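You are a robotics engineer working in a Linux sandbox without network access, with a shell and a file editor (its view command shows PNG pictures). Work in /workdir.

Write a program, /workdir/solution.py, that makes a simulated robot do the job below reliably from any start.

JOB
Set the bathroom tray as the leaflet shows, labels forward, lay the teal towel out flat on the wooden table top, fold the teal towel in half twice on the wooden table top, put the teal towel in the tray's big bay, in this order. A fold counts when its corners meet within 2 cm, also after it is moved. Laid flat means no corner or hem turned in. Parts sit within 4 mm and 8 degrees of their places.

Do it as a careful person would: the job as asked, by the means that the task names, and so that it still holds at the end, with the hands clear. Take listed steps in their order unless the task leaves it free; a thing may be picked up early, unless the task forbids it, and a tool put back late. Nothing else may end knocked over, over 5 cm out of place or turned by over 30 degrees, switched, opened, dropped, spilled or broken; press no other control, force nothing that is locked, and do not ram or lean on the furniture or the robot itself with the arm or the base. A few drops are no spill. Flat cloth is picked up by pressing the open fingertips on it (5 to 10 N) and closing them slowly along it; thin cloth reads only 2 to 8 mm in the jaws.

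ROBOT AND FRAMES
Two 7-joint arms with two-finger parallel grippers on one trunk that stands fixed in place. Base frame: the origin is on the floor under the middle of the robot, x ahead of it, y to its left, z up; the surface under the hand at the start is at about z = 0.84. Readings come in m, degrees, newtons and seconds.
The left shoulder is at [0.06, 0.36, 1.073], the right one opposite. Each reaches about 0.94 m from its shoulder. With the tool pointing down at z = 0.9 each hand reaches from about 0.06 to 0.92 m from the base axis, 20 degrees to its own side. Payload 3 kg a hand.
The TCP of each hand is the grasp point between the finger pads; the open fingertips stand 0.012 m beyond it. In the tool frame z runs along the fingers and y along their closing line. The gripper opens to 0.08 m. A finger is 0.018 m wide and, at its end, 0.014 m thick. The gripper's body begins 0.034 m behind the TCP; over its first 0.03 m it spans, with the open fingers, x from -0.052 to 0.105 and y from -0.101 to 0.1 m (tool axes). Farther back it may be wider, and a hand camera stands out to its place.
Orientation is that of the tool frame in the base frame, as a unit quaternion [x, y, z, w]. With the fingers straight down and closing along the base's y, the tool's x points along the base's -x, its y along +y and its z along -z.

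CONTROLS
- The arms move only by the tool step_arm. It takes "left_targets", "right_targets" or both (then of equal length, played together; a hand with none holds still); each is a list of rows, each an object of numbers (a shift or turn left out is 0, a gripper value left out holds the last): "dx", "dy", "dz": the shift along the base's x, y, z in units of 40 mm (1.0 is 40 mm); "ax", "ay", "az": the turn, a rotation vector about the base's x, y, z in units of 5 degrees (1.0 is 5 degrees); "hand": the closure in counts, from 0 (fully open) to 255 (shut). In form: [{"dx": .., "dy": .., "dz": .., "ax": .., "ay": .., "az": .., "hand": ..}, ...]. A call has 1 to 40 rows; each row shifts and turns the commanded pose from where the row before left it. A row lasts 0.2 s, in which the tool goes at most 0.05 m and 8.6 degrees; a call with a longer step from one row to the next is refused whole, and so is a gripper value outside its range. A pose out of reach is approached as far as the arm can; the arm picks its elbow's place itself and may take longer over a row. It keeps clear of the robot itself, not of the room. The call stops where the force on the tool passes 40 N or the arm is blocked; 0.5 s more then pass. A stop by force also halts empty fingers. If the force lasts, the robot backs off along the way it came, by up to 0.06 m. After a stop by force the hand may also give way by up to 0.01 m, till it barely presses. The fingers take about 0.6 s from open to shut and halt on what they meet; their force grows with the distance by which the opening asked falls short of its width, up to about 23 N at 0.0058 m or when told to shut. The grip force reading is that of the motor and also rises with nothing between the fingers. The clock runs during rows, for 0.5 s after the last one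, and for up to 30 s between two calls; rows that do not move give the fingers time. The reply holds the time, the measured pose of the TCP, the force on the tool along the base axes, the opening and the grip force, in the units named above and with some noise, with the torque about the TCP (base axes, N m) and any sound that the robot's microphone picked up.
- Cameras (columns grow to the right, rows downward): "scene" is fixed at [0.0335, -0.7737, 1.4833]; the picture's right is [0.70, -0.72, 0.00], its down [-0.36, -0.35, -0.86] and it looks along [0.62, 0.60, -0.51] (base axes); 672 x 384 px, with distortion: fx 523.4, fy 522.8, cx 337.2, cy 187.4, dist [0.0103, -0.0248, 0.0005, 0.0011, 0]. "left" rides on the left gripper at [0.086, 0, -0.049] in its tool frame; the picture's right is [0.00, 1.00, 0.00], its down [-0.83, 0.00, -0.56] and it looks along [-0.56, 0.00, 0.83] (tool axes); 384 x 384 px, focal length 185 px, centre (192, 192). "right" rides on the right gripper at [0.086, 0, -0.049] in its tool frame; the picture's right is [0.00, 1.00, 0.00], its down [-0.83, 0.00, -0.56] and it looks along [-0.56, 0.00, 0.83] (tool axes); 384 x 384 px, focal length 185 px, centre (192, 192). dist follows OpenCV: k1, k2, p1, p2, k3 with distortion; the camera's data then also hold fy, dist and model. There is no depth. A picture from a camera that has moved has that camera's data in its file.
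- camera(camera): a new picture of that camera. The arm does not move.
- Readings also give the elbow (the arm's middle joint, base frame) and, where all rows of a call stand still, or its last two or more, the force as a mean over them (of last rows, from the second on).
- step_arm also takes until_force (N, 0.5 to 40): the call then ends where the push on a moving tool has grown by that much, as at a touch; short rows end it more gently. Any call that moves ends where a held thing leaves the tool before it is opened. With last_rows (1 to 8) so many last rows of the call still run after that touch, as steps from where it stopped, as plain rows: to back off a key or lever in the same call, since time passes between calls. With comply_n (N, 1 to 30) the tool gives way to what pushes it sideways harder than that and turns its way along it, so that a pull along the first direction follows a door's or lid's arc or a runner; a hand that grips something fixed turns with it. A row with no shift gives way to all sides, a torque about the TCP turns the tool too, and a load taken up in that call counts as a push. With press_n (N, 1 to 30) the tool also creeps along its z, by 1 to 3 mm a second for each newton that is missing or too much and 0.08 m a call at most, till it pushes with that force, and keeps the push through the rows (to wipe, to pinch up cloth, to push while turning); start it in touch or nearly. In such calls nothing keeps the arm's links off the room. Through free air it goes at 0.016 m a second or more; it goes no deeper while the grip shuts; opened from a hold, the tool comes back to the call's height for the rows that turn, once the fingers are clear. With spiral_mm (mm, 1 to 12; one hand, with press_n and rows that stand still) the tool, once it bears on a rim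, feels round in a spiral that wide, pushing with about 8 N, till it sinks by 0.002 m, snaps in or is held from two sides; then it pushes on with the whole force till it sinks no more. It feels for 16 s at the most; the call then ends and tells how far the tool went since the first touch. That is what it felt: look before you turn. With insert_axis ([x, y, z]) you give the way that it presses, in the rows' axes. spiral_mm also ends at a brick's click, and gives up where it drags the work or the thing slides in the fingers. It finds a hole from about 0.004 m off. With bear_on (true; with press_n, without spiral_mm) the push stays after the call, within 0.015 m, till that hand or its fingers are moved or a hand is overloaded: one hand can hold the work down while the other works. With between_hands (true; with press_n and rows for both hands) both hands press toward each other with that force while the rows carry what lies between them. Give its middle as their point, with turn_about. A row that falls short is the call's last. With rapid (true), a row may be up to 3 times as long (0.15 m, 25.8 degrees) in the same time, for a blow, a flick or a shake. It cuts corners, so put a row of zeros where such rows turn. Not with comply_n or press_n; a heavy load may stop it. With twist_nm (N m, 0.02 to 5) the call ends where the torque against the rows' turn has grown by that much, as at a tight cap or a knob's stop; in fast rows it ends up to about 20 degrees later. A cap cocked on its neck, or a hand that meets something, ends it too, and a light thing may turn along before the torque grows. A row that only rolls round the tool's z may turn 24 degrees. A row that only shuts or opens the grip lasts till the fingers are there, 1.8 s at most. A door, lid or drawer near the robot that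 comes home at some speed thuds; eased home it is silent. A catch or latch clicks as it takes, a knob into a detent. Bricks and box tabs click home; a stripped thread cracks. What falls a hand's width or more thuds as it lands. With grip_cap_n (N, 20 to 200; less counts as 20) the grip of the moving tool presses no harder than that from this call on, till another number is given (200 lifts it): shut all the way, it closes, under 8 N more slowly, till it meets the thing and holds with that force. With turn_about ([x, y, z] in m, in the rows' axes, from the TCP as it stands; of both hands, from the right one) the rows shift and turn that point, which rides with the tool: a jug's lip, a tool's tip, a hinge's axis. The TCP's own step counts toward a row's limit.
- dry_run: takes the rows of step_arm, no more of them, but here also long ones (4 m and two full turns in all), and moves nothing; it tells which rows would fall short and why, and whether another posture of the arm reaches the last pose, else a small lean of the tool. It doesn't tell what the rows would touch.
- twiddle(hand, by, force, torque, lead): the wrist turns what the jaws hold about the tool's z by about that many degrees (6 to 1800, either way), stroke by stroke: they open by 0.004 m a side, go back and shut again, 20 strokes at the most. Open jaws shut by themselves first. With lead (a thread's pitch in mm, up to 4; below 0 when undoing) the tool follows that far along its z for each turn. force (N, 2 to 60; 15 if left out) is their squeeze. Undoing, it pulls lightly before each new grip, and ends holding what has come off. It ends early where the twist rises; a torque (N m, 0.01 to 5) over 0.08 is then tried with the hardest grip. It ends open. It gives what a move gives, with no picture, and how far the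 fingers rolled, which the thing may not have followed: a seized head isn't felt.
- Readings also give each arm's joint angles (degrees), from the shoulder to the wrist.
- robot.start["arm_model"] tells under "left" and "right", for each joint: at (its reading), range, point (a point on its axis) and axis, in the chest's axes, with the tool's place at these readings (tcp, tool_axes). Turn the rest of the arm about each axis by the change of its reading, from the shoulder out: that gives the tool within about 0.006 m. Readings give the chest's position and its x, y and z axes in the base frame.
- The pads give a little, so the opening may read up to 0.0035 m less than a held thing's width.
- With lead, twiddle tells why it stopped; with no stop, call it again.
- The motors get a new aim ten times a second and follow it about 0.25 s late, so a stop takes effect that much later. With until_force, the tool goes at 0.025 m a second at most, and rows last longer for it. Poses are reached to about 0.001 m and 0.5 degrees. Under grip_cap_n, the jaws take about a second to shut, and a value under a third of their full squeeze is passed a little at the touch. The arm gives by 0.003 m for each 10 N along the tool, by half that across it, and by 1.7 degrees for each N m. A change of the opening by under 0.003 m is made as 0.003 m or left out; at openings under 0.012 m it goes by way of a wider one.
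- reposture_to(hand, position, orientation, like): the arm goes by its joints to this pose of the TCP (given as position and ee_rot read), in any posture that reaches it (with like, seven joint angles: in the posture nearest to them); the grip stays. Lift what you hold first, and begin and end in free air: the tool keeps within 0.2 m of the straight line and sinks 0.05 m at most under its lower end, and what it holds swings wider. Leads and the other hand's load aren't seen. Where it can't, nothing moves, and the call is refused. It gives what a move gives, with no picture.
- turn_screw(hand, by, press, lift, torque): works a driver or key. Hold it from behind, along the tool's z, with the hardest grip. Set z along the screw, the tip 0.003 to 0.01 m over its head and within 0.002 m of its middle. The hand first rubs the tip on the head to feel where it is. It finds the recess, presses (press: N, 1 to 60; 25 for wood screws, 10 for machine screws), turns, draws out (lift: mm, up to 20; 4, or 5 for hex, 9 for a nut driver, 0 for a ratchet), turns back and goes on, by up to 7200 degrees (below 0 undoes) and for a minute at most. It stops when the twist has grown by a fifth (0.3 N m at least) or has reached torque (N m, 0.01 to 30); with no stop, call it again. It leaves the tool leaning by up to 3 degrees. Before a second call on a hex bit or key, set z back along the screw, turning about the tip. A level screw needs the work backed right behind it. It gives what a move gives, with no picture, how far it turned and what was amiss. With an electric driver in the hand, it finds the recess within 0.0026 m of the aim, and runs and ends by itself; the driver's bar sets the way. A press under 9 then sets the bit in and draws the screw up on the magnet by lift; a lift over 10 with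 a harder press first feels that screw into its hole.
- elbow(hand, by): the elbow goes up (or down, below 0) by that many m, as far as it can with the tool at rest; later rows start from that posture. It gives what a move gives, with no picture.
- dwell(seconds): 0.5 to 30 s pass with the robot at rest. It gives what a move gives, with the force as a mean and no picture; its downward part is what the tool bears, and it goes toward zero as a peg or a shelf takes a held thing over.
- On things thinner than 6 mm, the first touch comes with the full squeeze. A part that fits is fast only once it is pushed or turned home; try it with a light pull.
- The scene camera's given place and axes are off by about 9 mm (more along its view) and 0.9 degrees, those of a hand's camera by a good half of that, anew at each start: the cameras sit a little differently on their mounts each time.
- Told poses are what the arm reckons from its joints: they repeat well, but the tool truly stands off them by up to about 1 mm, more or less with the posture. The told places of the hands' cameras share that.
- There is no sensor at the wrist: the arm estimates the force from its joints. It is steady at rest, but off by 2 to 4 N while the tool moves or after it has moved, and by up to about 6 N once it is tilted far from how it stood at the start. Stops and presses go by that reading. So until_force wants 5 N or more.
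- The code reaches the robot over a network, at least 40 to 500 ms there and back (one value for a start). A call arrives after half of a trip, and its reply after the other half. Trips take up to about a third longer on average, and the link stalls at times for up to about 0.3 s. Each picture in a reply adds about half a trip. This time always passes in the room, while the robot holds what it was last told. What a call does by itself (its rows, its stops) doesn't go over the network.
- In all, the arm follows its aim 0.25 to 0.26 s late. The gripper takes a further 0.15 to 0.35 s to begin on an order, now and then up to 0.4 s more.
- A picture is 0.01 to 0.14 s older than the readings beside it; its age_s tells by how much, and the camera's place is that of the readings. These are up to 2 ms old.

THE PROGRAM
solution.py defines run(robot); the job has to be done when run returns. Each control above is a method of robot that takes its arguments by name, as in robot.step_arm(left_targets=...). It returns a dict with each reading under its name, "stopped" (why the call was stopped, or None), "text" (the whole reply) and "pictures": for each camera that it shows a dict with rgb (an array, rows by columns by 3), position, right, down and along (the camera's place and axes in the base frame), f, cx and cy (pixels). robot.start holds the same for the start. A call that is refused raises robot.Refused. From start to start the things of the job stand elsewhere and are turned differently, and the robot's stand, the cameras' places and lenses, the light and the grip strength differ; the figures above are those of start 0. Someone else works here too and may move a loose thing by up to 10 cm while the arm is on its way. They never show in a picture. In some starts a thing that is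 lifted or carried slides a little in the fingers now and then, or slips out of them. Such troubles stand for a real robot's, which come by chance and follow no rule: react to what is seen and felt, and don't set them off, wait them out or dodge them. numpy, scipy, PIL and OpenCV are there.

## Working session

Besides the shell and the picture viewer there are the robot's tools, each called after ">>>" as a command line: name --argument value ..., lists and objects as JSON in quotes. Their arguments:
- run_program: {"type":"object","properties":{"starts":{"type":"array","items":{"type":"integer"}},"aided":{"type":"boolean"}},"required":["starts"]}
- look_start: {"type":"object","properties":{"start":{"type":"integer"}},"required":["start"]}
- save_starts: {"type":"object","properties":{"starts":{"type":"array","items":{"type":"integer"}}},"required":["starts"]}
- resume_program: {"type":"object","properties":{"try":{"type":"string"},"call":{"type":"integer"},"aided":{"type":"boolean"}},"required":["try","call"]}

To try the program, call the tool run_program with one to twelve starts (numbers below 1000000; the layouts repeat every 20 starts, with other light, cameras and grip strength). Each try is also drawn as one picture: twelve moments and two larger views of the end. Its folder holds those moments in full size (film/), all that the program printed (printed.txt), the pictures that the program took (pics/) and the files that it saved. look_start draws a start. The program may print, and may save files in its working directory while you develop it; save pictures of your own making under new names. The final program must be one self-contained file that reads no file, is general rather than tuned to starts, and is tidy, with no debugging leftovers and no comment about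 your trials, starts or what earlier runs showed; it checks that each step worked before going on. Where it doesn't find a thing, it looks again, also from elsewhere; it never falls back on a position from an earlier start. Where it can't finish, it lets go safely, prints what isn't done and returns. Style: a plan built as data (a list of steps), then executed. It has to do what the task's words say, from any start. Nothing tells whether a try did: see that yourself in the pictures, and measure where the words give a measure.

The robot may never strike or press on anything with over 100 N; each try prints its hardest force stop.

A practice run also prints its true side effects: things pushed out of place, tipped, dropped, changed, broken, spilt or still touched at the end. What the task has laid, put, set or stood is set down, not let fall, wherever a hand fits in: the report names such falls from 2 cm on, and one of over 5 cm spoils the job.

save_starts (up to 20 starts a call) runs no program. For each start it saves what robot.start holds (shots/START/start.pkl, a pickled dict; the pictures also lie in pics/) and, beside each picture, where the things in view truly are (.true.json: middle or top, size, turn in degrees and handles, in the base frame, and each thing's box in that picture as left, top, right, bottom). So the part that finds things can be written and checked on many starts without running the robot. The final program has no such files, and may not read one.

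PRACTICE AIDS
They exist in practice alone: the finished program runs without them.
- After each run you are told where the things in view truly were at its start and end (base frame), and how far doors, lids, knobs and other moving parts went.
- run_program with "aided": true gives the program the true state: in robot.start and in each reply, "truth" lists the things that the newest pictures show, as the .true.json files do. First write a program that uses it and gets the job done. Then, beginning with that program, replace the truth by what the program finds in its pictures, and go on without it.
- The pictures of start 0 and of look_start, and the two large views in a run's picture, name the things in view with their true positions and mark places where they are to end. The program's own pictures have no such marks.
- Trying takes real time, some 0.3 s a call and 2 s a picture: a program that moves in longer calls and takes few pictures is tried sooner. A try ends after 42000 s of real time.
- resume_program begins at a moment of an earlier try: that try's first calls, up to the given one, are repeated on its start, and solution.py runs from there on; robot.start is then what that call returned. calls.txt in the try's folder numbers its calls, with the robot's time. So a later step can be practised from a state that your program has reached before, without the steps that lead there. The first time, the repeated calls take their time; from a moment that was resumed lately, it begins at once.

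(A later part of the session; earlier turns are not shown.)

>>> run_program --starts '[1127,1147,1167,1134,1136,1120,1121,1123,1125,1128,1129,1130]' --aided true

```text
start 1127: the program ran to its end; ended at 562 s after 323 calls; force stops 1, the hardest at 40 N; side effects: none; picture: runs/063_start1127/film.png
truly, at the start (base frame, m): shampoo refill middle [0.629, -0.134, 0.894], turned -60.0 degrees; shower gel refill middle [0.645, -0.051, 0.894], turned 66.0 degrees; body lotion refill middle [0.516, -0.208, 0.888], turned -154.0 degrees; tooth mug middle [0.55, -0.04, 0.887], turned -90.0 degrees; china soap dish middle [0.555, -0.132, 0.856], turned -10.0 degrees; lemon soap middle [0.467, -0.055, 0.856], turned -102.0 degrees; mug cover middle [0.465, -0.14, 0.854], turned -90.0 degrees; teal towel middle [0.561, -0.437, 0.86], its own corners [[0.641, -0.348, 0.843], [0.567, -0.422, 0.843], [0.389, -0.402, 0.843], [0.569, -0.599, 0.843]], 35% lying open; wooden table top top [0.795, -0.45, 0.84], turned -90.0 degrees; tray's big bay top [0.555, -0.086, 0.846], turned -90.0 degrees; wooden bathroom tray middle [0.555, -0.04, 0.855], turned -90.0 degrees; yellow t-shirt middle [0.518, 0.257, 0.89], its own corners (two of the hem, then the upper outer ends) [[0.51, 0.337, 0.858], [0.521, 0.265, 0.857], [0.42, 0.208, 0.857], [0.594, 0.312, 0.857]], the middle of its top edge [0.494, 0.169, 0.864], 20% lying open; small blue tub middle [0.509, 0.261, 0.894], turned -90.0 degrees; face towel middle [0.82, 0.23, 1.039], its own corners [[0.952, 0.163, 1.037], [0.951, 0.168, 1.042], [0.69, 0.17, 1.043], [0.691, 0.166, 1.037]], 52% lying open; laundry scale pan middle [0.82, 0.23, 1.035], slid to 0.0003 (shut 0.0, open 0.03); stud press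 lever middle [0.906, -0.09, 1.162], turned to -0.0 degrees (shut 0.0, open 38.0)
truly, at the end (base frame, m): shampoo refill middle [0.664, 0.059, 0.894], turned -91.0 degrees; shower gel refill middle [0.622, 0.059, 0.894], turned -90.0 degrees; body lotion refill middle [0.581, 0.059, 0.894], turned -87.0 degrees; tooth mug middle [0.526, 0.058, 0.887], turned -120.0 degrees; teal towel middle [0.568, -0.087, 0.857], its own corners [[0.672, -0.028, 0.854], [0.671, -0.029, 0.849], [0.667, -0.025, 0.868], [0.683, -0.031, 0.86]], 26% lying open; wooden table top top [0.795, -0.45, 0.84], turned -90.0 degrees; tray's big bay top [0.555, -0.086, 0.846], turned -90.0 degrees; small cream tub middle [0.522, 0.451, 0.902], turned -90.0 degrees; yellow t-shirt middle [0.518, 0.257, 0.89], its own corners (two of the hem, then the upper outer ends) [[0.51, 0.337, 0.858], [0.521, 0.265, 0.857], [0.42, 0.208, 0.857], [0.594, 0.312, 0.857]], the middle of its top edge [0.494, 0.169, 0.864], 20% lying open; small blue tub middle [0.509, 0.261, 0.894], turned -90.0 degrees
truly, parts that move: laundry scale pan slides from 0 (shut) to 30 (open) mm: 0.3 at the start, 0.3 to 0.3 on the way, 0.3 at the end; stud press lever turns from 0 (shut) to 38 (open) degrees: -0 at the start, -0 to -0 on the way, -0 at the end; stud press ram slides from 0 (shut) to 46 (open) mm: -0 at the start, -0 to -0 on the way, -0 at the end; bag sealer arm turns from 0 (shut) to 24 (open) degrees: -0 at the start, -0 to -0 on the way, -0 at the end; spray bottle trigger turns from 0 (shut) to 20 (open) degrees: -0 at the start, -0 to -0 on the way, -0 at the end

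start 1147: the program ran to its end; ended at 500 s after 246 calls; force stops 0; side effects: none; picture: runs/063_start1147/film.png
truly, at the start (base frame, m): shampoo refill middle [0.629, -0.134, 0.894], turned -60.0 degrees; shower gel refill middle [0.645, -0.051, 0.894], turned 66.0 degrees; body lotion refill middle [0.516, -0.208, 0.888], turned -154.0 degrees; tooth mug middle [0.55, -0.04, 0.887], turned -90.0 degrees; china soap dish middle [0.555, -0.132, 0.856], turned -10.0 degrees; lemon soap middle [0.467, -0.055, 0.856], turned -102.0 degrees; mug cover middle [0.465, -0.14, 0.854], turned -90.0 degrees; teal towel middle [0.561, -0.437, 0.86], its own corners [[0.641, -0.348, 0.843], [0.567, -0.422, 0.843], [0.389, -0.402, 0.843], [0.569, -0.599, 0.843]], 35% lying open; wooden table top top [0.795, -0.45, 0.84], turned -90.0 degrees; tray's big bay top [0.555, -0.086, 0.846], turned -90.0 degrees; wooden bathroom tray middle [0.555, -0.04, 0.855], turned -90.0 degrees; stud press lever middle [0.906, -0.09, 1.162], turned to -0.0 degrees (shut 0.0, open 38.0); face towel middle [0.82, 0.23, 1.039], its own corners [[0.952, 0.164, 1.037], [0.951, 0.169, 1.042], [0.69, 0.17, 1.043], [0.691, 0.166, 1.037]], 52% lying open; laundry scale pan middle [0.82, 0.23, 1.035], slid to 0.0003 (shut 0.0, open 0.03); press stud middle [0.83, -0.075, 0.842], turned 90.0 degrees; yellow t-shirt middle [0.518, 0.257, 0.89], its own corners (two of the hem, then the upper outer ends) [[0.51, 0.337, 0.858], [0.521, 0.266, 0.857], [0.42, 0.208, 0.857], [0.594, 0.312, 0.857]], the middle of its top edge [0.494, 0.17, 0.864], 20% lying open
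truly, at the end (base frame, m): shampoo refill middle [0.664, 0.059, 0.894], turned -90.0 degrees; shower gel refill middle [0.622, 0.059, 0.894], turned -89.0 degrees; body lotion refill middle [0.581, 0.058, 0.894], turned -90.0 degrees; tooth mug middle [0.528, 0.059, 0.887], turned -120.0 degrees; china soap dish middle [0.45, 0.059, 0.872], turned 90.0 degrees; lemon soap middle [0.452, 0.058, 0.883], turned -90.0 degrees; mug cover middle [0.529, 0.059, 0.923], turned -91.0 degrees; teal towel middle [0.548, -0.088, 0.858], its own corners [[0.654, -0.027, 0.853], [0.641, -0.023, 0.849], [0.653, -0.029, 0.865], [0.654, -0.023, 0.859]], 26% lying open; wooden table top top [0.795, -0.45, 0.84], turned -90.0 degrees; tray's big bay top [0.555, -0.086, 0.846], turned -90.0 degrees; yellow t-shirt middle [0.518, 0.257, 0.89], its own corners (two of the hem, then the upper outer ends) [[0.51, 0.337, 0.858], [0.521, 0.266, 0.857], [0.42, 0.208, 0.857], [0.594, 0.312, 0.857]], the middle of its top edge [0.494, 0.17, 0.864], 20% lying open; small blue tub middle [0.509, 0.261, 0.894], turned -90.0 degrees
truly, parts that move: stud press lever turns from 0 (shut) to 38 (open) degrees: -0 at the start, -0 to -0 on the way, -0 at the end; laundry scale pan slides from 0 (shut) to 30 (open) mm: 0.3 at the start, 0.3 to 0.3 on the way, 0.3 at the end; stud press ram slides from 0 (shut) to 46 (open) mm: -0 at the start, -0 to -0 on the way, -0 at the end; spray bottle trigger turns from 0 (shut) to 20 (open) degrees: -0 at the start, -0 to -0 on the way, -0 at the end; bag sealer arm turns from 0 (shut) to 24 (open) degrees: -0 at the start, -0 to -0 on the way, -0 at the end

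start 1167: the program ran to its end; ended at 414 s after 247 calls; force stops 0; side effects: none; picture: runs/063_start1167/film.png
truly, at the start (base frame, m): shampoo refill middle [0.629, -0.134, 0.894], turned -60.0 degrees; shower gel refill middle [0.645, -0.051, 0.894], turned 66.0 degrees; body lotion refill middle [0.516, -0.208, 0.888], turned -154.0 degrees; tooth mug middle [0.55, -0.04, 0.887], turned -90.0 degrees; china soap dish middle [0.555, -0.132, 0.856], turned -10.0 degrees; lemon soap middle [0.467, -0.055, 0.856], turned -102.0 degrees; mug cover middle [0.465, -0.14, 0.854], turned -90.0 degrees; teal towel middle [0.561, -0.437, 0.86], its own corners [[0.641, -0.348, 0.843], [0.567, -0.422, 0.843], [0.389, -0.402, 0.843], [0.569, -0.599, 0.843]], 35% lying open; wooden table top top [0.795, -0.45, 0.84], turned -90.0 degrees; tray's big bay top [0.555, -0.086, 0.846], turned -90.0 degrees; wooden bathroom tray middle [0.555, -0.04, 0.855], turned -90.0 degrees; yellow t-shirt middle [0.518, 0.257, 0.89], its own corners (two of the hem, then the upper outer ends) [[0.51, 0.337, 0.858], [0.521, 0.265, 0.857], [0.42, 0.208, 0.857], [0.594, 0.312, 0.857]], the middle of its top edge [0.494, 0.169, 0.864], 20% lying open; small blue tub middle [0.509, 0.261, 0.894], turned -90.0 degrees; stud press lever middle [0.906, -0.09, 1.162], turned to -0.0 degrees (shut 0.0, open 38.0); face towel middle [0.82, 0.23, 1.039], its own corners [[0.952, 0.163, 1.037], [0.951, 0.168, 1.042], [0.69, 0.17, 1.043], [0.691, 0.166, 1.037]], 52% lying open; laundry scale pan middle [0.82, 0.23, 1.035], slid to 0.0003 (shut 0.0, open 0.03)
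truly, at the end (base frame, m): shampoo refill middle [0.666, 0.057, 0.894], turned -90.0 degrees; shower gel refill middle [0.622, 0.058, 0.894], turned -90.0 degrees; body lotion refill middle [0.581, 0.057, 0.894], turned -89.0 degrees; tooth mug middle [0.527, 0.059, 0.887], turned -120.0 degrees; china soap dish middle [0.451, 0.059, 0.872], turned 90.0 degrees; lemon soap middle [0.451, 0.058, 0.883], turned -90.0 degrees; mug cover middle [0.526, 0.059, 0.923], turned -89.0 degrees; teal towel middle [0.561, -0.088, 0.857], its own corners [[0.664, -0.03, 0.855], [0.656, -0.014, 0.849], [0.653, -0.024, 0.867], [0.666, -0.025, 0.86]], 27% lying open; wooden table top top [0.795, -0.45, 0.84], turned -90.0 degrees; tray's big bay top [0.555, -0.086, 0.846], turned -90.0 degrees; small cream tub middle [0.522, 0.451, 0.902], turned -90.0 degrees; yellow t-shirt middle [0.518, 0.257, 0.89], its own corners (two of the hem, then the upper outer ends) [[0.51, 0.337, 0.858], [0.521, 0.265, 0.857], [0.42, 0.208, 0.857], [0.594, 0.312, 0.857]], the middle of its top edge [0.494, 0.169, 0.864], 20% lying open; small blue tub middle [0.509, 0.261, 0.894], turned -90.0 degrees
truly, parts that move: stud press lever turns from 0 (shut) to 38 (open) degrees: -0 at the start, -0 to -0 on the way, -0 at the end; laundry scale pan slides from 0 (shut) to 30 (open) mm: 0.3 at the start, 0.3 to 0.3 on the way, 0.3 at the end; stud press ram slides from 0 (shut) to 46 (open) mm: -0 at the start, -0 to -0 on the way, -0 at the end; spray bottle trigger turns from 0 (shut) to 20 (open) degrees: -0 at the start, -0 to -0 on the way, -0 at the end; bag sealer arm turns from 0 (shut) to 24 (open) degrees: -0 at the start, -0 to -0 on the way, -0 at the end

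start 1134: the program ran to its end; ended at 119 s after 67 calls; force stops 0; side effects: none; picture: runs/063_start1134/film.png
truly, at the start (base frame, m): shampoo refill middle [0.45, -0.059, 0.888], turned 149.0 degrees; shower gel refill middle [0.54, 0.145, 0.894], turned -111.0 degrees; body lotion refill middle [0.54, 0.062, 0.894], turned -70.0 degrees; tooth mug middle [0.45, 0.11, 0.887], turned -90.0 degrees; china soap dish middle [0.455, 0.018, 0.856], turned -10.0 degrees; lemon soap middle [0.356, 0.013, 0.856], turned 164.0 degrees; mug cover middle [0.36, -0.082, 0.848], turned -153.0 degrees; teal towel middle [0.461, -0.287, 0.86], its own corners [[0.541, -0.198, 0.843], [0.467, -0.272, 0.843], [0.289, -0.252, 0.843], [0.469, -0.449, 0.843]], 35% lying open; wooden table top top [0.695, -0.3, 0.84], turned -90.0 degrees; tray's big bay top [0.455, 0.064, 0.846], turned -90.0 degrees; stud press lever middle [0.806, 0.06, 1.162], turned to -0.0 degrees (shut 0.0, open 38.0); stud press ram middle [0.855, 0.06, 0.986], slid to -0.0 (shut 0.0, open 0.046); face towel middle [0.72, 0.38, 1.039], its own corners [[0.852, 0.314, 1.037], [0.851, 0.319, 1.042], [0.59, 0.32, 1.043], [0.591, 0.316, 1.037]], 52% lying open; laundry scale pan middle [0.72, 0.38, 1.035], slid to 0.0003 (shut 0.0, open 0.03); press stud middle [0.73, 0.075, 0.842], turned 90.0 degrees; press stud middle [0.73, 0.04, 0.842], turned 90.0 degrees
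truly, at the end (base frame, m): shampoo refill middle [0.482, 0.207, 0.894], turned -92.0 degrees; shower gel refill middle [0.54, 0.145, 0.894], turned -111.0 degrees; body lotion refill middle [0.519, 0.046, 0.862], turned -9.0 degrees; tooth mug middle [0.45, 0.11, 0.887], turned -90.0 degrees; china soap dish middle [0.455, 0.018, 0.856], turned -10.0 degrees; lemon soap middle [0.356, 0.013, 0.856], turned 164.0 degrees; mug cover middle [0.36, -0.082, 0.848], turned -153.0 degrees; teal towel middle [0.461, -0.287, 0.86], its own corners [[0.541, -0.198, 0.843], [0.467, -0.272, 0.843], [0.289, -0.252, 0.843], [0.469, -0.449, 0.843]], 35% lying open; wooden table top top [0.695, -0.3, 0.84], turned -90.0 degrees; tray's big bay top [0.455, 0.064, 0.846], turned -90.0 degrees; wooden bathroom tray middle [0.455, 0.11, 0.855], turned -90.0 degrees; press stud middle [0.73, 0.075, 0.842], turned 90.0 degrees; press stud middle [0.73, 0.04, 0.842], turned 90.0 degrees; press stud middle [0.73, 0.005, 0.842], turned 90.0 degrees; laundry scale pan middle [0.72, 0.38, 1.035], slid to 0.0003 (shut 0.0, open 0.03); face towel middle [0.72, 0.38, 1.039], its own corners [[0.852, 0.314, 1.037], [0.851, 0.319, 1.042], [0.59, 0.32, 1.043], [0.591, 0.316, 1.037]], 52% lying open
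truly, parts that move: stud press lever turns from 0 (shut) to 38 (open) degrees: -0 at the start, -0 to -0 on the way, -0 at the end; stud press ram slides from 0 (shut) to 46 (open) mm: -0 at the start, -0 to -0 on the way, -0 at the end; laundry scale pan slides from 0 (shut) to 30 (open) mm: 0.3 at the start, 0.3 to 0.3 on the way, 0.3 at the end

start 1136: the program ran to its end; ended at 461 s after 260 calls; force stops 0; side effects: none; picture: runs/063_start1136/film.png
truly, at the start (base frame, m): shampoo refill middle [0.54, -0.145, 0.894], turned -60.0 degrees; shower gel refill middle [0.521, -0.028, 0.894], turned 88.0 degrees; body lotion refill middle [0.54, -0.088, 0.894], turned -70.0 degrees; tooth mug middle [0.45, -0.04, 0.887], turned -90.0 degrees; china soap dish middle [0.455, -0.132, 0.856], turned -10.0 degrees; lemon soap middle [0.367, -0.055, 0.856], turned -102.0 degrees; mug cover middle [0.365, -0.14, 0.854], turned -90.0 degrees; teal towel middle [0.461, -0.437, 0.86], its own corners [[0.541, -0.348, 0.843], [0.467, -0.422, 0.843], [0.289, -0.402, 0.843], [0.469, -0.599, 0.843]], 35% lying open; wooden table top top [0.695, -0.45, 0.84], turned -90.0 degrees; tray's big bay top [0.455, -0.086, 0.846], turned -90.0 degrees; wooden bathroom tray middle [0.455, -0.04, 0.855], turned -90.0 degrees; stud press lever middle [0.806, -0.09, 1.162], turned to -0.0 degrees (shut 0.0, open 38.0); face towel middle [0.72, 0.23, 1.039], its own corners [[0.852, 0.164, 1.037], [0.851, 0.169, 1.042], [0.59, 0.17, 1.043], [0.591, 0.166, 1.037]], 52% lying open; laundry scale pan middle [0.72, 0.23, 1.035], slid to 0.0003 (shut 0.0, open 0.03); yellow t-shirt middle [0.418, 0.257, 0.89], its own corners (two of the hem, then the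 upper outer ends) [[0.41, 0.337, 0.858], [0.421, 0.265, 0.857], [0.32, 0.208, 0.857], [0.494, 0.312, 0.857]], the middle of its top edge [0.394, 0.17, 0.864], 20% lying open; small blue tub middle [0.409, 0.261, 0.894], turned -90.0 degrees
truly, at the end (base frame, m): shampoo refill middle [0.565, 0.057, 0.894], turned -91.0 degrees; shower gel refill middle [0.523, 0.057, 0.894], turned -93.0 degrees; body lotion refill middle [0.481, 0.057, 0.894], turned -91.0 degrees; tooth mug middle [0.426, 0.059, 0.887], turned -120.0 degrees; china soap dish middle [0.351, 0.059, 0.872], turned 90.0 degrees; lemon soap middle [0.35, 0.059, 0.883], turned -90.0 degrees; mug cover middle [0.428, 0.059, 0.923], turned -119.0 degrees; teal towel middle [0.452, -0.083, 0.857], its own corners [[0.557, -0.027, 0.854], [0.554, -0.027, 0.849], [0.554, -0.029, 0.867], [0.567, -0.029, 0.858]], 26% lying open; wooden table top top [0.695, -0.45, 0.84], turned -90.0 degrees; tray's big bay top [0.455, -0.086, 0.846], turned -90.0 degrees; small cream tub middle [0.422, 0.451, 0.902], turned -90.0 degrees; yellow t-shirt middle [0.418, 0.257, 0.89], its own corners (two of the hem, then the upper outer ends) [[0.41, 0.337, 0.858], [0.421, 0.265, 0.857], [0.32, 0.208, 0.857], [0.494, 0.312, 0.857]], the middle of its top edge [0.394, 0.17, 0.864], 20% lying open; small blue tub middle [0.409, 0.261, 0.894], turned -90.0 degrees
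truly, parts that move: stud press lever turns from 0 (shut) to 38 (open) degrees: -0 at the start, -0 to -0 on the way, -0 at the end; laundry scale pan slides from 0 (shut) to 30 (open) mm: 0.3 at the start, 0.3 to 0.3 on the way, 0.3 at the end; stud press ram slides from 0 (shut) to 46 (open) mm: -0 at the start, -0 to -0 on the way, -0 at the end; spray bottle trigger turns from 0 (shut) to 20 (open) degrees: -0 at the start, -0 to -0 on the way, -0 at the end

start 1120: the program ran to its end; ended at 552 s after 253 calls; force stops 0; side effects: none; picture: runs/063_start1120/film.png
truly, at the start (base frame, m): shampoo refill middle [0.64, 0.005, 0.894], turned -60.0 degrees; shower gel refill middle [0.64, 0.12, 0.894], turned -125.0 degrees; body lotion refill middle [0.64, 0.062, 0.894], turned -70.0 degrees; tooth mug middle [0.55, 0.11, 0.887], turned -90.0 degrees; china soap dish middle [0.555, 0.018, 0.856], turned -10.0 degrees; lemon soap middle [0.467, 0.095, 0.856], turned -102.0 degrees; mug cover middle [0.465, 0.01, 0.854], turned -90.0 degrees; teal towel middle [0.561, -0.287, 0.86], its own corners [[0.641, -0.198, 0.843], [0.567, -0.272, 0.843], [0.389, -0.252, 0.843], [0.569, -0.449, 0.843]], 35% lying open; wooden table top top [0.795, -0.3, 0.84], turned -90.0 degrees; tray's big bay top [0.555, 0.064, 0.846], turned -90.0 degrees; wooden bathroom tray middle [0.555, 0.11, 0.855], turned -90.0 degrees; yellow t-shirt middle [0.518, 0.407, 0.89], its own corners (two of the hem, then the upper outer ends) [[0.51, 0.487, 0.858], [0.521, 0.416, 0.857], [0.42, 0.358, 0.857], [0.594, 0.462, 0.857]], the middle of its top edge [0.494, 0.32, 0.864], 20% lying open; small blue tub middle [0.509, 0.411, 0.894], turned -90.0 degrees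; face towel middle [0.82, 0.38, 1.039], its own corners [[0.952, 0.314, 1.037], [0.951, 0.319, 1.042], [0.69, 0.32, 1.043], [0.691, 0.316, 1.037]], 52% lying open; laundry scale pan middle [0.82, 0.38, 1.035], slid to 0.0003 (shut 0.0, open 0.03); stud press lever middle [0.906, 0.06, 1.162], turned to -0.0 degrees (shut 0.0, open 38.0)
truly, at the end (base frame, m): shower gel refill middle [0.623, 0.209, 0.894], turned -90.0 degrees; body lotion refill middle [0.582, 0.209, 0.894], turned -93.0 degrees; tooth mug middle [0.527, 0.209, 0.887], turned -45.0 degrees; china soap dish middle [0.451, 0.208, 0.872], turned 90.0 degrees; lemon soap middle [0.452, 0.207, 0.883], turned -90.0 degrees; mug cover middle [0.527, 0.209, 0.923], turned -90.0 degrees; teal towel middle [0.568, 0.066, 0.857], its own corners [[0.672, 0.124, 0.854], [0.669, 0.124, 0.849], [0.663, 0.129, 0.866], [0.681, 0.125, 0.859]], 26% lying open; wooden table top top [0.795, -0.3, 0.84], turned -90.0 degrees; tray's big bay top [0.555, 0.064, 0.846], turned -90.0 degrees; yellow t-shirt middle [0.518, 0.407, 0.89], its own corners (two of the hem, then the upper outer ends) [[0.51, 0.487, 0.858], [0.521, 0.416, 0.857], [0.42, 0.358, 0.857], [0.594, 0.462, 0.857]], the middle of its top edge [0.494, 0.32, 0.864], 20% lying open; small blue tub middle [0.509, 0.411, 0.894], turned -90.0 degrees; small cream tub middle [0.522, 0.601, 0.902], turned -90.0 degrees
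truly, parts that move: laundry scale pan slides from 0 (shut) to 30 (open) mm: 0.3 at the start, 0.3 to 0.3 on the way, 0.3 at the end; stud press lever turns from 0 (shut) to 38 (open) degrees: -0 at the start, -0 to -0 on the way, -0 at the end; stud press ram slides from 0 (shut) to 46 (open) mm: -0 at the start, -0 to -0 on the way, -0 at the end; spray bottle trigger turns from 0 (shut) to 20 (open) degrees: -0 at the start, -0 to -0 on the way, -0 at the end

start 1121: the program ran to its end; ended at 546 s after 265 calls; force stops 0; side effects: none; picture: runs/063_start1121/film.png
truly, at the start (base frame, m): shampoo refill middle [0.514, -0.16, 0.888], turned 31.0 degrees; shower gel refill middle [0.523, 0.019, 0.894], turned 11.0 degrees; body lotion refill middle [0.541, -0.073, 0.894], turned 133.0 degrees; tooth mug middle [0.456, 0.024, 0.887], turned 69.0 degrees; china soap dish middle [0.455, -0.082, 0.856], turned -10.0 degrees; lemon soap middle [0.367, -0.005, 0.856], turned -102.0 degrees; mug cover middle [0.365, -0.09, 0.854], turned -90.0 degrees; teal towel middle [0.461, -0.387, 0.86], its own corners [[0.541, -0.298, 0.843], [0.467, -0.372, 0.843], [0.289, -0.352, 0.843], [0.469, -0.549, 0.843]], 35% lying open; wooden table top top [0.695, -0.4, 0.84], turned -90.0 degrees; tray's big bay top [0.455, -0.036, 0.846], turned -90.0 degrees; wooden bathroom tray middle [0.455, 0.01, 0.855], turned -90.0 degrees; stud press lever middle [0.806, -0.04, 1.162], turned to -0.0 degrees (shut 0.0, open 38.0); bathroom tray leaflet middle [0.795, -0.525, 0.973], turned -90.0 degrees; press stud middle [0.73, -0.025, 0.842], turned 90.0 degrees; yellow t-shirt middle [0.418, 0.307, 0.89], its own corners (two of the hem, then the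 upper outer ends) [[0.41, 0.387, 0.858], [0.421, 0.315, 0.857], [0.32, 0.258, 0.857], [0.494, 0.362, 0.857]], the middle of its top edge [0.394, 0.22, 0.864], 20% lying open; film sleeve middle [0.6, -0.7, 0.84], its own corners [[0.66, -0.78, 0.84], [0.66, -0.62, 0.84], [0.54, -0.62, 0.84], [0.54, -0.78, 0.84]], 100% lying open
truly, at the end (base frame, m): shampoo refill middle [0.566, 0.109, 0.894], turned -92.0 degrees; shower gel refill middle [0.524, 0.109, 0.894], turned -91.0 degrees; body lotion refill middle [0.48, 0.108, 0.894], turned -95.0 degrees; tooth mug middle [0.427, 0.108, 0.887], turned 114.0 degrees; china soap dish middle [0.35, 0.108, 0.872], turned 90.0 degrees; lemon soap middle [0.351, 0.109, 0.883], turned -90.0 degrees; mug cover middle [0.426, 0.109, 0.923], turned -90.0 degrees; teal towel middle [0.467, -0.037, 0.857], its own corners [[0.571, 0.021, 0.854], [0.57, 0.02, 0.849], [0.566, 0.02, 0.867], [0.581, 0.021, 0.859]], 26% lying open; wooden table top top [0.695, -0.4, 0.84], turned -90.0 degrees; tray's big bay top [0.455, -0.036, 0.846], turned -90.0 degrees; small cream tub middle [0.422, 0.501, 0.902], turned -90.0 degrees; yellow t-shirt middle [0.418, 0.307, 0.89], its own corners (two of the hem, then the upper outer ends) [[0.41, 0.387, 0.858], [0.421, 0.315, 0.857], [0.32, 0.258, 0.857], [0.494, 0.362, 0.857]], the middle of its top edge [0.394, 0.22, 0.864], 20% lying open; small blue tub middle [0.409, 0.311, 0.894], turned -90.0 degrees
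truly, parts that move: stud press lever turns from 0 (shut) to 38 (open) degrees: -0 at the start, -0 to -0 on the way, -0 at the end; laundry scale pan slides from 0 (shut) to 30 (open) mm: 0.3 at the start, 0.3 to 0.3 on the way, 0.3 at the end; stud press ram slides from 0 (shut) to 46 (open) mm: -0 at the start, -0 to -0 on the way, -0 at the end; spray bottle trigger turns from 0 (shut) to 20 (open) degrees: -0 at the start, -0 to -0 on the way, -0 at the end

start 1123: the program ran to its end; ended at 63 s after 43 calls; force stops 0; side effects: none; picture: runs/063_start1123/film.png
truly, at the start (base frame, m): shampoo refill middle [0.532, -0.163, 0.888], turned 2.0 degrees; shower gel refill middle [0.561, 0.02, 0.894], turned 81.0 degrees; body lotion refill middle [0.59, -0.038, 0.894], turned -70.0 degrees; tooth mug middle [0.5, 0.01, 0.887], turned -90.0 degrees; china soap dish middle [0.505, -0.082, 0.856], turned -10.0 degrees; lemon soap middle [0.417, -0.005, 0.856], turned -102.0 degrees; mug cover middle [0.401, -0.095, 0.854], turned 75.0 degrees; teal towel middle [0.511, -0.387, 0.86], its own corners [[0.591, -0.298, 0.843], [0.517, -0.372, 0.843], [0.339, -0.352, 0.843], [0.519, -0.549, 0.843]], 35% lying open; wooden table top top [0.745, -0.4, 0.84], turned -90.0 degrees; tray's big bay top [0.505, -0.036, 0.846], turned -90.0 degrees; wooden bathroom tray middle [0.505, 0.01, 0.855], turned -90.0 degrees; stud press lever middle [0.856, -0.04, 1.162], turned to -0.0 degrees (shut 0.0, open 38.0); yellow t-shirt middle [0.468, 0.307, 0.89], its own corners (two of the hem, then the upper outer ends) [[0.46, 0.387, 0.858], [0.471, 0.316, 0.857], [0.37, 0.258, 0.857], [0.544, 0.362, 0.857]], the middle of its top edge [0.444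, 0.22, 0.864], 20% lying open; face towel middle [0.77, 0.28, 1.039], its own corners [[0.902, 0.214, 1.037], [0.901, 0.219, 1.042], [0.64, 0.22, 1.043], [0.641, 0.216, 1.037]], 52% lying open; laundry scale pan middle [0.77, 0.28, 1.035], slid to 0.0003 (shut 0.0, open 0.03); small blue tub middle [0.459, 0.311, 0.894], turned -90.0 degrees
truly, at the end (base frame, m): shampoo refill middle [0.532, -0.163, 0.888], turned 2.0 degrees; shower gel refill middle [0.561, 0.02, 0.894], turned 81.0 degrees; body lotion refill middle [0.59, -0.038, 0.894], turned -70.0 degrees; tooth mug middle [0.5, 0.01, 0.887], turned -90.0 degrees; china soap dish middle [0.505, -0.082, 0.856], turned -10.0 degrees; lemon soap middle [0.417, -0.005, 0.856], turned -102.0 degrees; mug cover middle [0.401, -0.095, 0.854], turned 75.0 degrees; teal towel middle [0.511, -0.387, 0.86], its own corners [[0.591, -0.298, 0.843], [0.517, -0.372, 0.843], [0.339, -0.352, 0.843], [0.519, -0.549, 0.843]], 35% lying open; wooden table top top [0.745, -0.4, 0.84], turned -90.0 degrees; tray's big bay top [0.505, -0.036, 0.846], turned -90.0 degrees; yellow t-shirt middle [0.468, 0.307, 0.89], its own corners (two of the hem, then the upper outer ends) [[0.46, 0.387, 0.858], [0.471, 0.316, 0.857], [0.37, 0.258, 0.857], [0.544, 0.362, 0.857]], the middle of its top edge [0.444, 0.22, 0.864], 20% lying open; small blue tub middle [0.459, 0.311, 0.894], turned -90.0 degrees
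truly, parts that move: stud press lever turns from 0 (shut) to 38 (open) degrees: -0 at the start, -0 to -0 on the way, -0 at the end; laundry scale pan slides from 0 (shut) to 30 (open) mm: 0.3 at the start, 0.3 to 0.3 on the way, 0.3 at the end

start 1125: the program ran to its end; ended at 547 s after 262 calls; force stops 0; side effects: none; picture: runs/063_start1125/film.png
truly, at the start (base frame, m): shampoo refill middle [0.59, -0.045, 0.894], turned -60.0 degrees; shower gel refill middle [0.505, -0.112, 0.888], turned 104.0 degrees; body lotion refill middle [0.59, 0.012, 0.894], turned -70.0 degrees; tooth mug middle [0.541, 0.08, 0.887], turned -167.0 degrees; china soap dish middle [0.505, -0.032, 0.856], turned -10.0 degrees; lemon soap middle [0.417, 0.045, 0.856], turned -102.0 degrees; mug cover middle [0.415, -0.04, 0.854], turned -90.0 degrees; teal towel middle [0.511, -0.337, 0.86], its own corners [[0.591, -0.248, 0.843], [0.517, -0.322, 0.843], [0.339, -0.302, 0.843], [0.519, -0.499, 0.843]], 35% lying open; wooden table top top [0.745, -0.35, 0.84], turned -90.0 degrees; tray's big bay top [0.505, 0.014, 0.846], turned -90.0 degrees; wooden bathroom tray middle [0.505, 0.06, 0.855], turned -90.0 degrees; stud press lever middle [0.856, 0.01, 1.162], turned to -0.0 degrees (shut 0.0, open 38.0); bathroom tray leaflet middle [0.845, -0.475, 0.973], turned -90.0 degrees; film sleeve middle [0.65, -0.65, 0.84], its own corners [[0.71, -0.73, 0.84], [0.71, -0.57, 0.84], [0.59, -0.57, 0.84], [0.59, -0.73, 0.84]], 100% lying open; yellow t-shirt middle [0.468, 0.357, 0.89], its own corners (two of the hem, then the upper outer ends) [[0.46, 0.437, 0.858], [0.471, 0.365, 0.857], [0.37, 0.308, 0.857], [0.544, 0.412, 0.857]], the middle of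 its top edge [0.444, 0.269, 0.864], 20% lying open; face towel middle [0.77, 0.33, 1.039], its own corners [[0.902, 0.263, 1.037], [0.901, 0.268, 1.042], [0.64, 0.27, 1.043], [0.641, 0.266, 1.037]], 52% lying open
truly, at the end (base frame, m): shampoo refill middle [0.616, 0.157, 0.894], turned -90.0 degrees; shower gel refill middle [0.574, 0.159, 0.894], turned -91.0 degrees; body lotion refill middle [0.53, 0.158, 0.894], turned -91.0 degrees; tooth mug middle [0.476, 0.158, 0.887], turned -122.0 degrees; china soap dish middle [0.4, 0.159, 0.872], turned 90.0 degrees; lemon soap middle [0.401, 0.158, 0.883], turned -90.0 degrees; mug cover middle [0.476, 0.159, 0.923], turned -91.0 degrees; teal towel middle [0.509, 0.015, 0.858], its own corners [[0.612, 0.075, 0.854], [0.61, 0.071, 0.849], [0.61, 0.073, 0.866], [0.622, 0.074, 0.859]], 27% lying open; wooden table top top [0.745, -0.35, 0.84], turned -90.0 degrees; tray's big bay top [0.505, 0.014, 0.846], turned -90.0 degrees; small cream tub middle [0.472, 0.551, 0.902], turned -90.0 degrees; yellow t-shirt middle [0.468, 0.357, 0.89], its own corners (two of the hem, then the upper outer ends) [[0.46, 0.437, 0.858], [0.471, 0.365, 0.857], [0.37, 0.308, 0.857], [0.544, 0.412, 0.857]], the middle of its top edge [0.444, 0.269, 0.864], 20% lying open; small blue tub middle [0.459, 0.361, 0.894], turned -90.0 degrees
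truly, parts that move: stud press lever turns from 0 (shut) to 38 (open) degrees: -0 at the start, -0 to -0 on the way, -0 at the end; laundry scale pan slides from 0 (shut) to 30 (open) mm: 0.3 at the start, 0.3 to 0.3 on the way, 0.3 at the end; stud press ram slides from 0 (shut) to 46 (open) mm: -0 at the start, -0 to -0 on the way, -0 at the end; bag sealer arm turns from 0 (shut) to 24 (open) degrees: -0 at the start, -0 to -0 on the way, -0 at the end

start 1128: the program ran to its end; ended at 485 s after 276 calls; force stops 0; side effects: none; picture: runs/063_start1128/film.png
truly, at the start (base frame, m): shampoo refill middle [0.54, -0.045, 0.894], turned -60.0 degrees; shower gel refill middle [0.514, 0.067, 0.894], turned 22.0 degrees; body lotion refill middle [0.54, 0.012, 0.894], turned -70.0 degrees; tooth mug middle [0.45, 0.06, 0.887], turned -90.0 degrees; china soap dish middle [0.455, -0.032, 0.856], turned -10.0 degrees; lemon soap middle [0.367, 0.045, 0.856], turned -102.0 degrees; mug cover middle [0.365, -0.04, 0.854], turned -90.0 degrees; teal towel middle [0.461, -0.337, 0.86], its own corners [[0.541, -0.248, 0.843], [0.467, -0.322, 0.843], [0.289, -0.302, 0.843], [0.469, -0.499, 0.843]], 35% lying open; wooden table top top [0.695, -0.35, 0.84], turned -90.0 degrees; tray's big bay top [0.455, 0.014, 0.846], turned -90.0 degrees; stud press lever middle [0.806, 0.01, 1.162], turned to -0.0 degrees (shut 0.0, open 38.0); wooden bathroom tray middle [0.455, 0.06, 0.855], turned -90.0 degrees; bathroom tray leaflet middle [0.795, -0.475, 0.973], turned -90.0 degrees; film sleeve middle [0.6, -0.65, 0.84], its own corners [[0.66, -0.73, 0.84], [0.66, -0.57, 0.84], [0.54, -0.57, 0.84], [0.54, -0.73, 0.84]], 100% lying open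; press stud middle [0.73, -0.01, 0.842], turned 90.0 degrees; press stud middle [0.73, 0.025, 0.842], turned 90.0 degrees
truly, at the end (base frame, m): shampoo refill middle [0.565, 0.159, 0.894], turned -91.0 degrees; shower gel refill middle [0.522, 0.16, 0.894], turned -92.0 degrees; body lotion refill middle [0.481, 0.158, 0.894], turned -94.0 degrees; tooth mug middle [0.428, 0.159, 0.887], turned -44.0 degrees; china soap dish middle [0.351, 0.159, 0.872], turned 90.0 degrees; lemon soap middle [0.352, 0.158, 0.883], turned -90.0 degrees; mug cover middle [0.427, 0.158, 0.923], turned -89.0 degrees; teal towel middle [0.457, 0.015, 0.858], its own corners [[0.562, 0.074, 0.854], [0.564, 0.068, 0.849], [0.556, 0.07, 0.866], [0.573, 0.068, 0.856]], 26% lying open; wooden table top top [0.695, -0.35, 0.84], turned -90.0 degrees; tray's big bay top [0.455, 0.015, 0.846], turned -90.0 degrees; yellow t-shirt middle [0.418, 0.357, 0.89], its own corners (two of the hem, then the upper outer ends) [[0.41, 0.437, 0.858], [0.421, 0.365, 0.857], [0.32, 0.308, 0.857], [0.494, 0.412, 0.857]], the middle of its top edge [0.394, 0.27, 0.864], 20% lying open; small blue tub middle [0.409, 0.361, 0.894], turned -90.0 degrees; face towel middle [0.72, 0.33, 1.039], its own corners [[0.852, 0.264, 1.037], [0.851, 0.269, 1.042], [0.59, 0.27, 1.043], [0.591, 0.266, 1.037]], 52% lying open; laundry scale pan middle [0.72, 0.33, 1.035], slid to 0.0002 (shut 0.0, open 0.03)
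truly, parts that move: stud press lever turns from 0 (shut) to 38 (open) degrees: -0 at the start, -0 to -0 on the way, -0 at the end; stud press ram slides from 0 (shut) to 46 (open) mm: -0 at the start, -0 to -0 on the way, -0 at the end; laundry scale pan slides from 0 (shut) to 30 (open) mm: 0.3 at the start, 0.2 to 0.3 on the way, 0.2 at the end

start 1129: the program ran to its end; ended at 467 s after 252 calls; force stops 0; side effects: none; picture: runs/063_start1129/film.png
truly, at the start (base frame, m): shampoo refill middle [0.64, -0.005, 0.894], turned 19.0 degrees; shower gel refill middle [0.596, 0.069, 0.894], turned -143.0 degrees; body lotion refill middle [0.632, -0.109, 0.888], turned -169.0 degrees; tooth mug middle [0.497, 0.069, 0.887], turned -76.0 degrees; china soap dish middle [0.555, -0.032, 0.856], turned -10.0 degrees; lemon soap middle [0.444, -0.14, 0.85], turned -18.0 degrees; mug cover middle [0.465, -0.04, 0.854], turned -90.0 degrees; teal towel middle [0.561, -0.337, 0.86], its own corners [[0.641, -0.248, 0.843], [0.567, -0.322, 0.843], [0.389, -0.302, 0.843], [0.569, -0.499, 0.843]], 35% lying open; wooden table top top [0.795, -0.35, 0.84], turned -90.0 degrees; tray's big bay top [0.555, 0.014, 0.846], turned -90.0 degrees; stud press lever middle [0.906, 0.01, 1.162], turned to -0.0 degrees (shut 0.0, open 38.0); wooden bathroom tray middle [0.555, 0.06, 0.855], turned -90.0 degrees; face towel middle [0.82, 0.33, 1.039], its own corners [[0.952, 0.264, 1.037], [0.951, 0.269, 1.042], [0.69, 0.27, 1.043], [0.691, 0.266, 1.037]], 52% lying open; laundry scale pan middle [0.82, 0.33, 1.035], slid to 0.0003 (shut 0.0, open 0.03); laundry scale middle [0.816, 0.33, 0.915], turned -90.0 degrees; press stud middle [0.83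, 0.025, 0.842], turned 90.0 degrees
truly, at the end (base frame, m): shampoo refill middle [0.666, 0.159, 0.894], turned -90.0 degrees; shower gel refill middle [0.624, 0.159, 0.894], turned -90.0 degrees; body lotion refill middle [0.58, 0.157, 0.894], turned -93.0 degrees; tooth mug middle [0.527, 0.159, 0.887], turned -29.0 degrees; china soap dish middle [0.452, 0.158, 0.872], turned 90.0 degrees; lemon soap middle [0.451, 0.16, 0.883], turned -90.0 degrees; mug cover middle [0.527, 0.159, 0.923], turned -90.0 degrees; teal towel middle [0.554, 0.009, 0.858], its own corners [[0.657, 0.073, 0.855], [0.655, 0.074, 0.849], [0.651, 0.074, 0.866], [0.655, 0.076, 0.86]], 26% lying open; wooden table top top [0.795, -0.35, 0.84], turned -90.0 degrees; tray's big bay top [0.555, 0.014, 0.846], turned -90.0 degrees; small cream tub middle [0.522, 0.551, 0.902], turned -90.0 degrees; yellow t-shirt middle [0.518, 0.357, 0.89], its own corners (two of the hem, then the upper outer ends) [[0.51, 0.437, 0.858], [0.521, 0.366, 0.857], [0.42, 0.308, 0.857], [0.594, 0.412, 0.857]], the middle of its top edge [0.494, 0.27, 0.864], 20% lying open; small blue tub middle [0.509, 0.361, 0.894], turned -90.0 degrees
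truly, parts that move: stud press lever turns from 0 (shut) to 38 (open) degrees: -0 at the start, -0 to -0 on the way, -0 at the end; laundry scale pan slides from 0 (shut) to 30 (open) mm: 0.3 at the start, 0.3 to 0.3 on the way, 0.3 at the end; stud press ram slides from 0 (shut) to 46 (open) mm: -0 at the start, -0 to -0 on the way, -0 at the end; spray bottle trigger turns from 0 (shut) to 20 (open) degrees: -0 at the start, -0 to -0 on the way, -0 at the end

start 1130: the program ran to its end; ended at 587 s after 326 calls; force stops 0; side effects: none; picture: runs/063_start1130/film.png
truly, at the start (base frame, m): shampoo refill middle [0.49, -0.007, 0.888], turned 51.0 degrees; shower gel refill middle [0.591, 0.19, 0.894], turned -13.0 degrees; body lotion refill middle [0.583, 0.044, 0.894], turned 118.0 degrees; tooth mug middle [0.515, 0.175, 0.887], turned -179.0 degrees; china soap dish middle [0.505, 0.068, 0.856], turned -10.0 degrees; lemon soap middle [0.409, -0.043, 0.85], turned -155.0 degrees; mug cover middle [0.415, 0.06, 0.854], turned -90.0 degrees; teal towel middle [0.511, -0.237, 0.86], its own corners [[0.591, -0.148, 0.843], [0.517, -0.222, 0.843], [0.339, -0.202, 0.843], [0.519, -0.399, 0.843]], 35% lying open; wooden table top top [0.745, -0.25, 0.84], turned -90.0 degrees; tray's big bay top [0.505, 0.114, 0.846], turned -90.0 degrees; stud press lever middle [0.856, 0.11, 1.162], turned to -0.0 degrees (shut 0.0, open 38.0); face towel middle [0.77, 0.43, 1.039], its own corners [[0.902, 0.363, 1.037], [0.901, 0.368, 1.042], [0.64, 0.37, 1.043], [0.641, 0.366, 1.037]], 52% lying open; laundry scale pan middle [0.77, 0.43, 1.035], slid to 0.0003 (shut 0.0, open 0.03); stud press ram middle [0.905, 0.11, 0.986], slid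 to -0.0 (shut 0.0, open 0.046); laundry scale middle [0.766, 0.43, 0.915], turned -90.0 degrees; wooden bathroom tray middle [0.505, 0.16, 0.855], turned -90.0 degrees
truly, at the end (base frame, m): shampoo refill middle [0.615, 0.259, 0.894], turned -89.0 degrees; shower gel refill middle [0.573, 0.258, 0.894], turned -90.0 degrees; body lotion refill middle [0.531, 0.259, 0.894], turned -90.0 degrees; tooth mug middle [0.478, 0.257, 0.887], turned -133.0 degrees; china soap dish middle [0.401, 0.258, 0.872], turned 91.0 degrees; lemon soap middle [0.403, 0.259, 0.883], turned -90.0 degrees; mug cover middle [0.478, 0.257, 0.923], turned -44.0 degrees; teal towel middle [0.498, 0.106, 0.858], its own corners [[0.6, 0.176, 0.853], [0.588, 0.173, 0.849], [0.593, 0.178, 0.865], [0.6, 0.178, 0.859]], 25% lying open; wooden table top top [0.745, -0.25, 0.84], turned -90.0 degrees; tray's big bay top [0.505, 0.114, 0.846], turned -90.0 degrees; small blue tub middle [0.459, 0.461, 0.894], turned -90.0 degrees
truly, parts that move: stud press lever turns from 0 (shut) to 38 (open) degrees: -0 at the start, -0 to -0 on the way, -0 at the end; laundry scale pan slides from 0 (shut) to 30 (open) mm: 0.3 at the start, 0.3 to 0.3 on the way, 0.3 at the end; stud press ram slides from 0 (shut) to 46 (open) mm: -0 at the start, -0 to -0 on the way, -0 at the end; spray bottle trigger turns from 0 (shut) to 20 (open) degrees: -0 at the start, -0 to -0 on the way, -0 at the end
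```

```bash
cd /workdir; python3 dev/st.py 63; python3 dev/st1.py 63 | sed 's/.*| strip/strip/' ; grep -HE '>> (setback|not done)|passed its limit' runs/063_start*/log.txt | cut -c10-190
```

```text
63:1120 FOLD 0.0082 0.0066 -3 |  12   3 | u   0   0 -13 v   6  11  10 z 23 max 16
63:1120 STOW 0.0164 0.014 -6 |  | u   3  12  -6 v   0   1   5 z 17 max 18
63:1121 FOLD 0.0078 0.0067 -0 |  13   5 | u   0   3  -9 v   3   4   3 z 17 max 12
63:1121 STOW 0.0151 0.0134 -4 |  | u   1  11  -4 v   1   1   0 z 18 max 15
63:1125 FOLD 0.0084 0.007 -1 |  12   6 | u   0   1 -11 v   7   9   7 z 17 max 13
63:1125 STOW 0.0185 0.0137 -3 |  | u   2  12   0 v   4   3   2 z 17 max 12
63:1127 FOLD 0.0088 0.0078 -0 |   9  -1 | u   0   1 -12 v   4   5   5 z 24 max 13
63:1127 STOW 0.0168 0.0139 -5 |  | u   1  12  -4 v   1  -2   4 z 19 max 17
63:1128 FOLD 0.008 0.0066 -0 |  12   5 | u  -6   2 -13 v  11   8   8 z 17 max 15
63:1128 STOW 0.0143 0.0126 -5 |  | u  -2   9  -8 v   6   0   2 z 17 max 17
63:1129 FOLD 0.0137 0.0133 -3 |   6   4 | u  -3  -5 -15 v   7   9   5 z 23 max 15
63:1129 STOW 0.0137 0.0126 -4 |  | u   2   0  -4 v  -1   2   0 z 17 max  6
63:1130 FOLD 0.0078 0.0073 -9 |  16   2 | u   1  -2 -14 v   6   4   8 z 21 max 16
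63:1130 STOW 0.0146 0.0128 -2 |  | u  12  12   5 v   3   5   5 z 16 max 13
63:1136 FOLD 0.008 0.007 -2 |  14   2 | u  -2   0 -10 v   3   4   4 z 20 max 10
63:1136 STOW 0.015 0.0133 -6 |  | u   3  13   0 v   0  -2  -2 z 18 max 13
63:1147 FOLD 0.0104 0.008 -2 |  12   4 | u   2   0  -8 v   3   5   2 z 20 max 10
63:1147 STOW 0.0191 0.0138 -3 |  | u  13  13  12 v  -4   0  -6 z 16 max 13
63:1167 FOLD 0.0105 0.0076 -4 |  11   1 | u   1   3 -11 v   2   1  -1 z 20 max 14
63:1167 STOW 0.0148 0.0134 -4 |  | u   8  10  -3 v -16 -11 -10 z 18 max 17
strip n 402 f 414 lead 12 0 dx 3 5 z 14 15 mv [-2  2] [-3 -1] lean [0, 0] [0, 0] 5.9/4.7
strip n 397 f 411 lead 13 -1 dx 5 2 z 12 17 mv [-4  2] [1 1] lean [0, 0] [0, 0] 4.4/6.1
strip n 398 f 411 lead 12 -1 dx 6 7 z 12 13 mv [-4  2] [-3 -3] lean [0, 0] [0, 0] 6.2/4.5
strip n 401 f 411 lead 9 -1 dx -1 3 z 13 17 mv [1 3] [0 0] lean [0, 0] [0, 0] 6.9/6.5
strip n 395 f 413 lead 12 -6 dx 5 10 z 12 17 mv [-3  2] [-3 -2] lean [0, 0] [0, 12] 6.3/4.2
strip n 403 f 412 lead 6 -3 dx 4 6 z 12 16 mv [-4  2] [0 0] lean [0, 0] [0, 0] 4.4/4.4
strip n 397 f 413 lead 16 0 dx 2 4 z 16 17 mv [-2  3] [ 0 -2] lean [0, 0] [0, 0] 4.4/4.3
strip n 396 f 412 lead 14 -2 dx 2 2 z 15 17 mv [-3  1] [ 0 -1] lean [0, 0] [0, 0] 6.3/6.6
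strip n 402 f 412 lead 12 2 dx 4 2 z 15 15 mv [-1  5] [3 0] lean [0, 0] [0, 0] 5.1/4.8
strip n 401 f 411 lead 11 1 dx 1 1 z 14 15 mv [0 3] [2 0] lean [0, 0] [0, 0] 6.9/6.9
start1123/log.txt:>> setback: find the tray and its parts: the soap was not found
start1123/log.txt:>> setback: find the tray and its parts: the soap was not found
start1123/log.txt:>> setback: find the tray and its parts: the soap was not found
start1123/log.txt:>> setback: find the tray and its parts: the soap was not found
start1123/log.txt:>> not done: find the tray and its parts, set the orange bottle, set the green bottle, set the pink bottle, set the soap dish, set the soap, set the mug, set the m
start1127/log.txt:>> setback: set the pink bottle: the pink bottle does not go into its place
start1127/log.txt:   NOTE ['stopped in row 22 (left hand): the force on the tool passed its limit at 40 N (the readings are from after the stop); the commanded pose is now the measu
start1127/log.txt:>> setback: set the pink bottle: stopped in row 22 (left hand): the force on the tool passed its limit at 40 N (the readings are from after the stop); the commande
start1130/log.txt:>> setback: set the soap dish: the soap dish has slid in the fingers
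start1134/log.txt:>> setback: set the orange bottle: stopped in row 4 (left hand): the held thing left the tool; the commanded pose is now the measured one
start1134/log.txt:>> setback: set the orange bottle: stopped in row 6 (left hand): the held thing left the tool; the commanded pose is now the measured one
```

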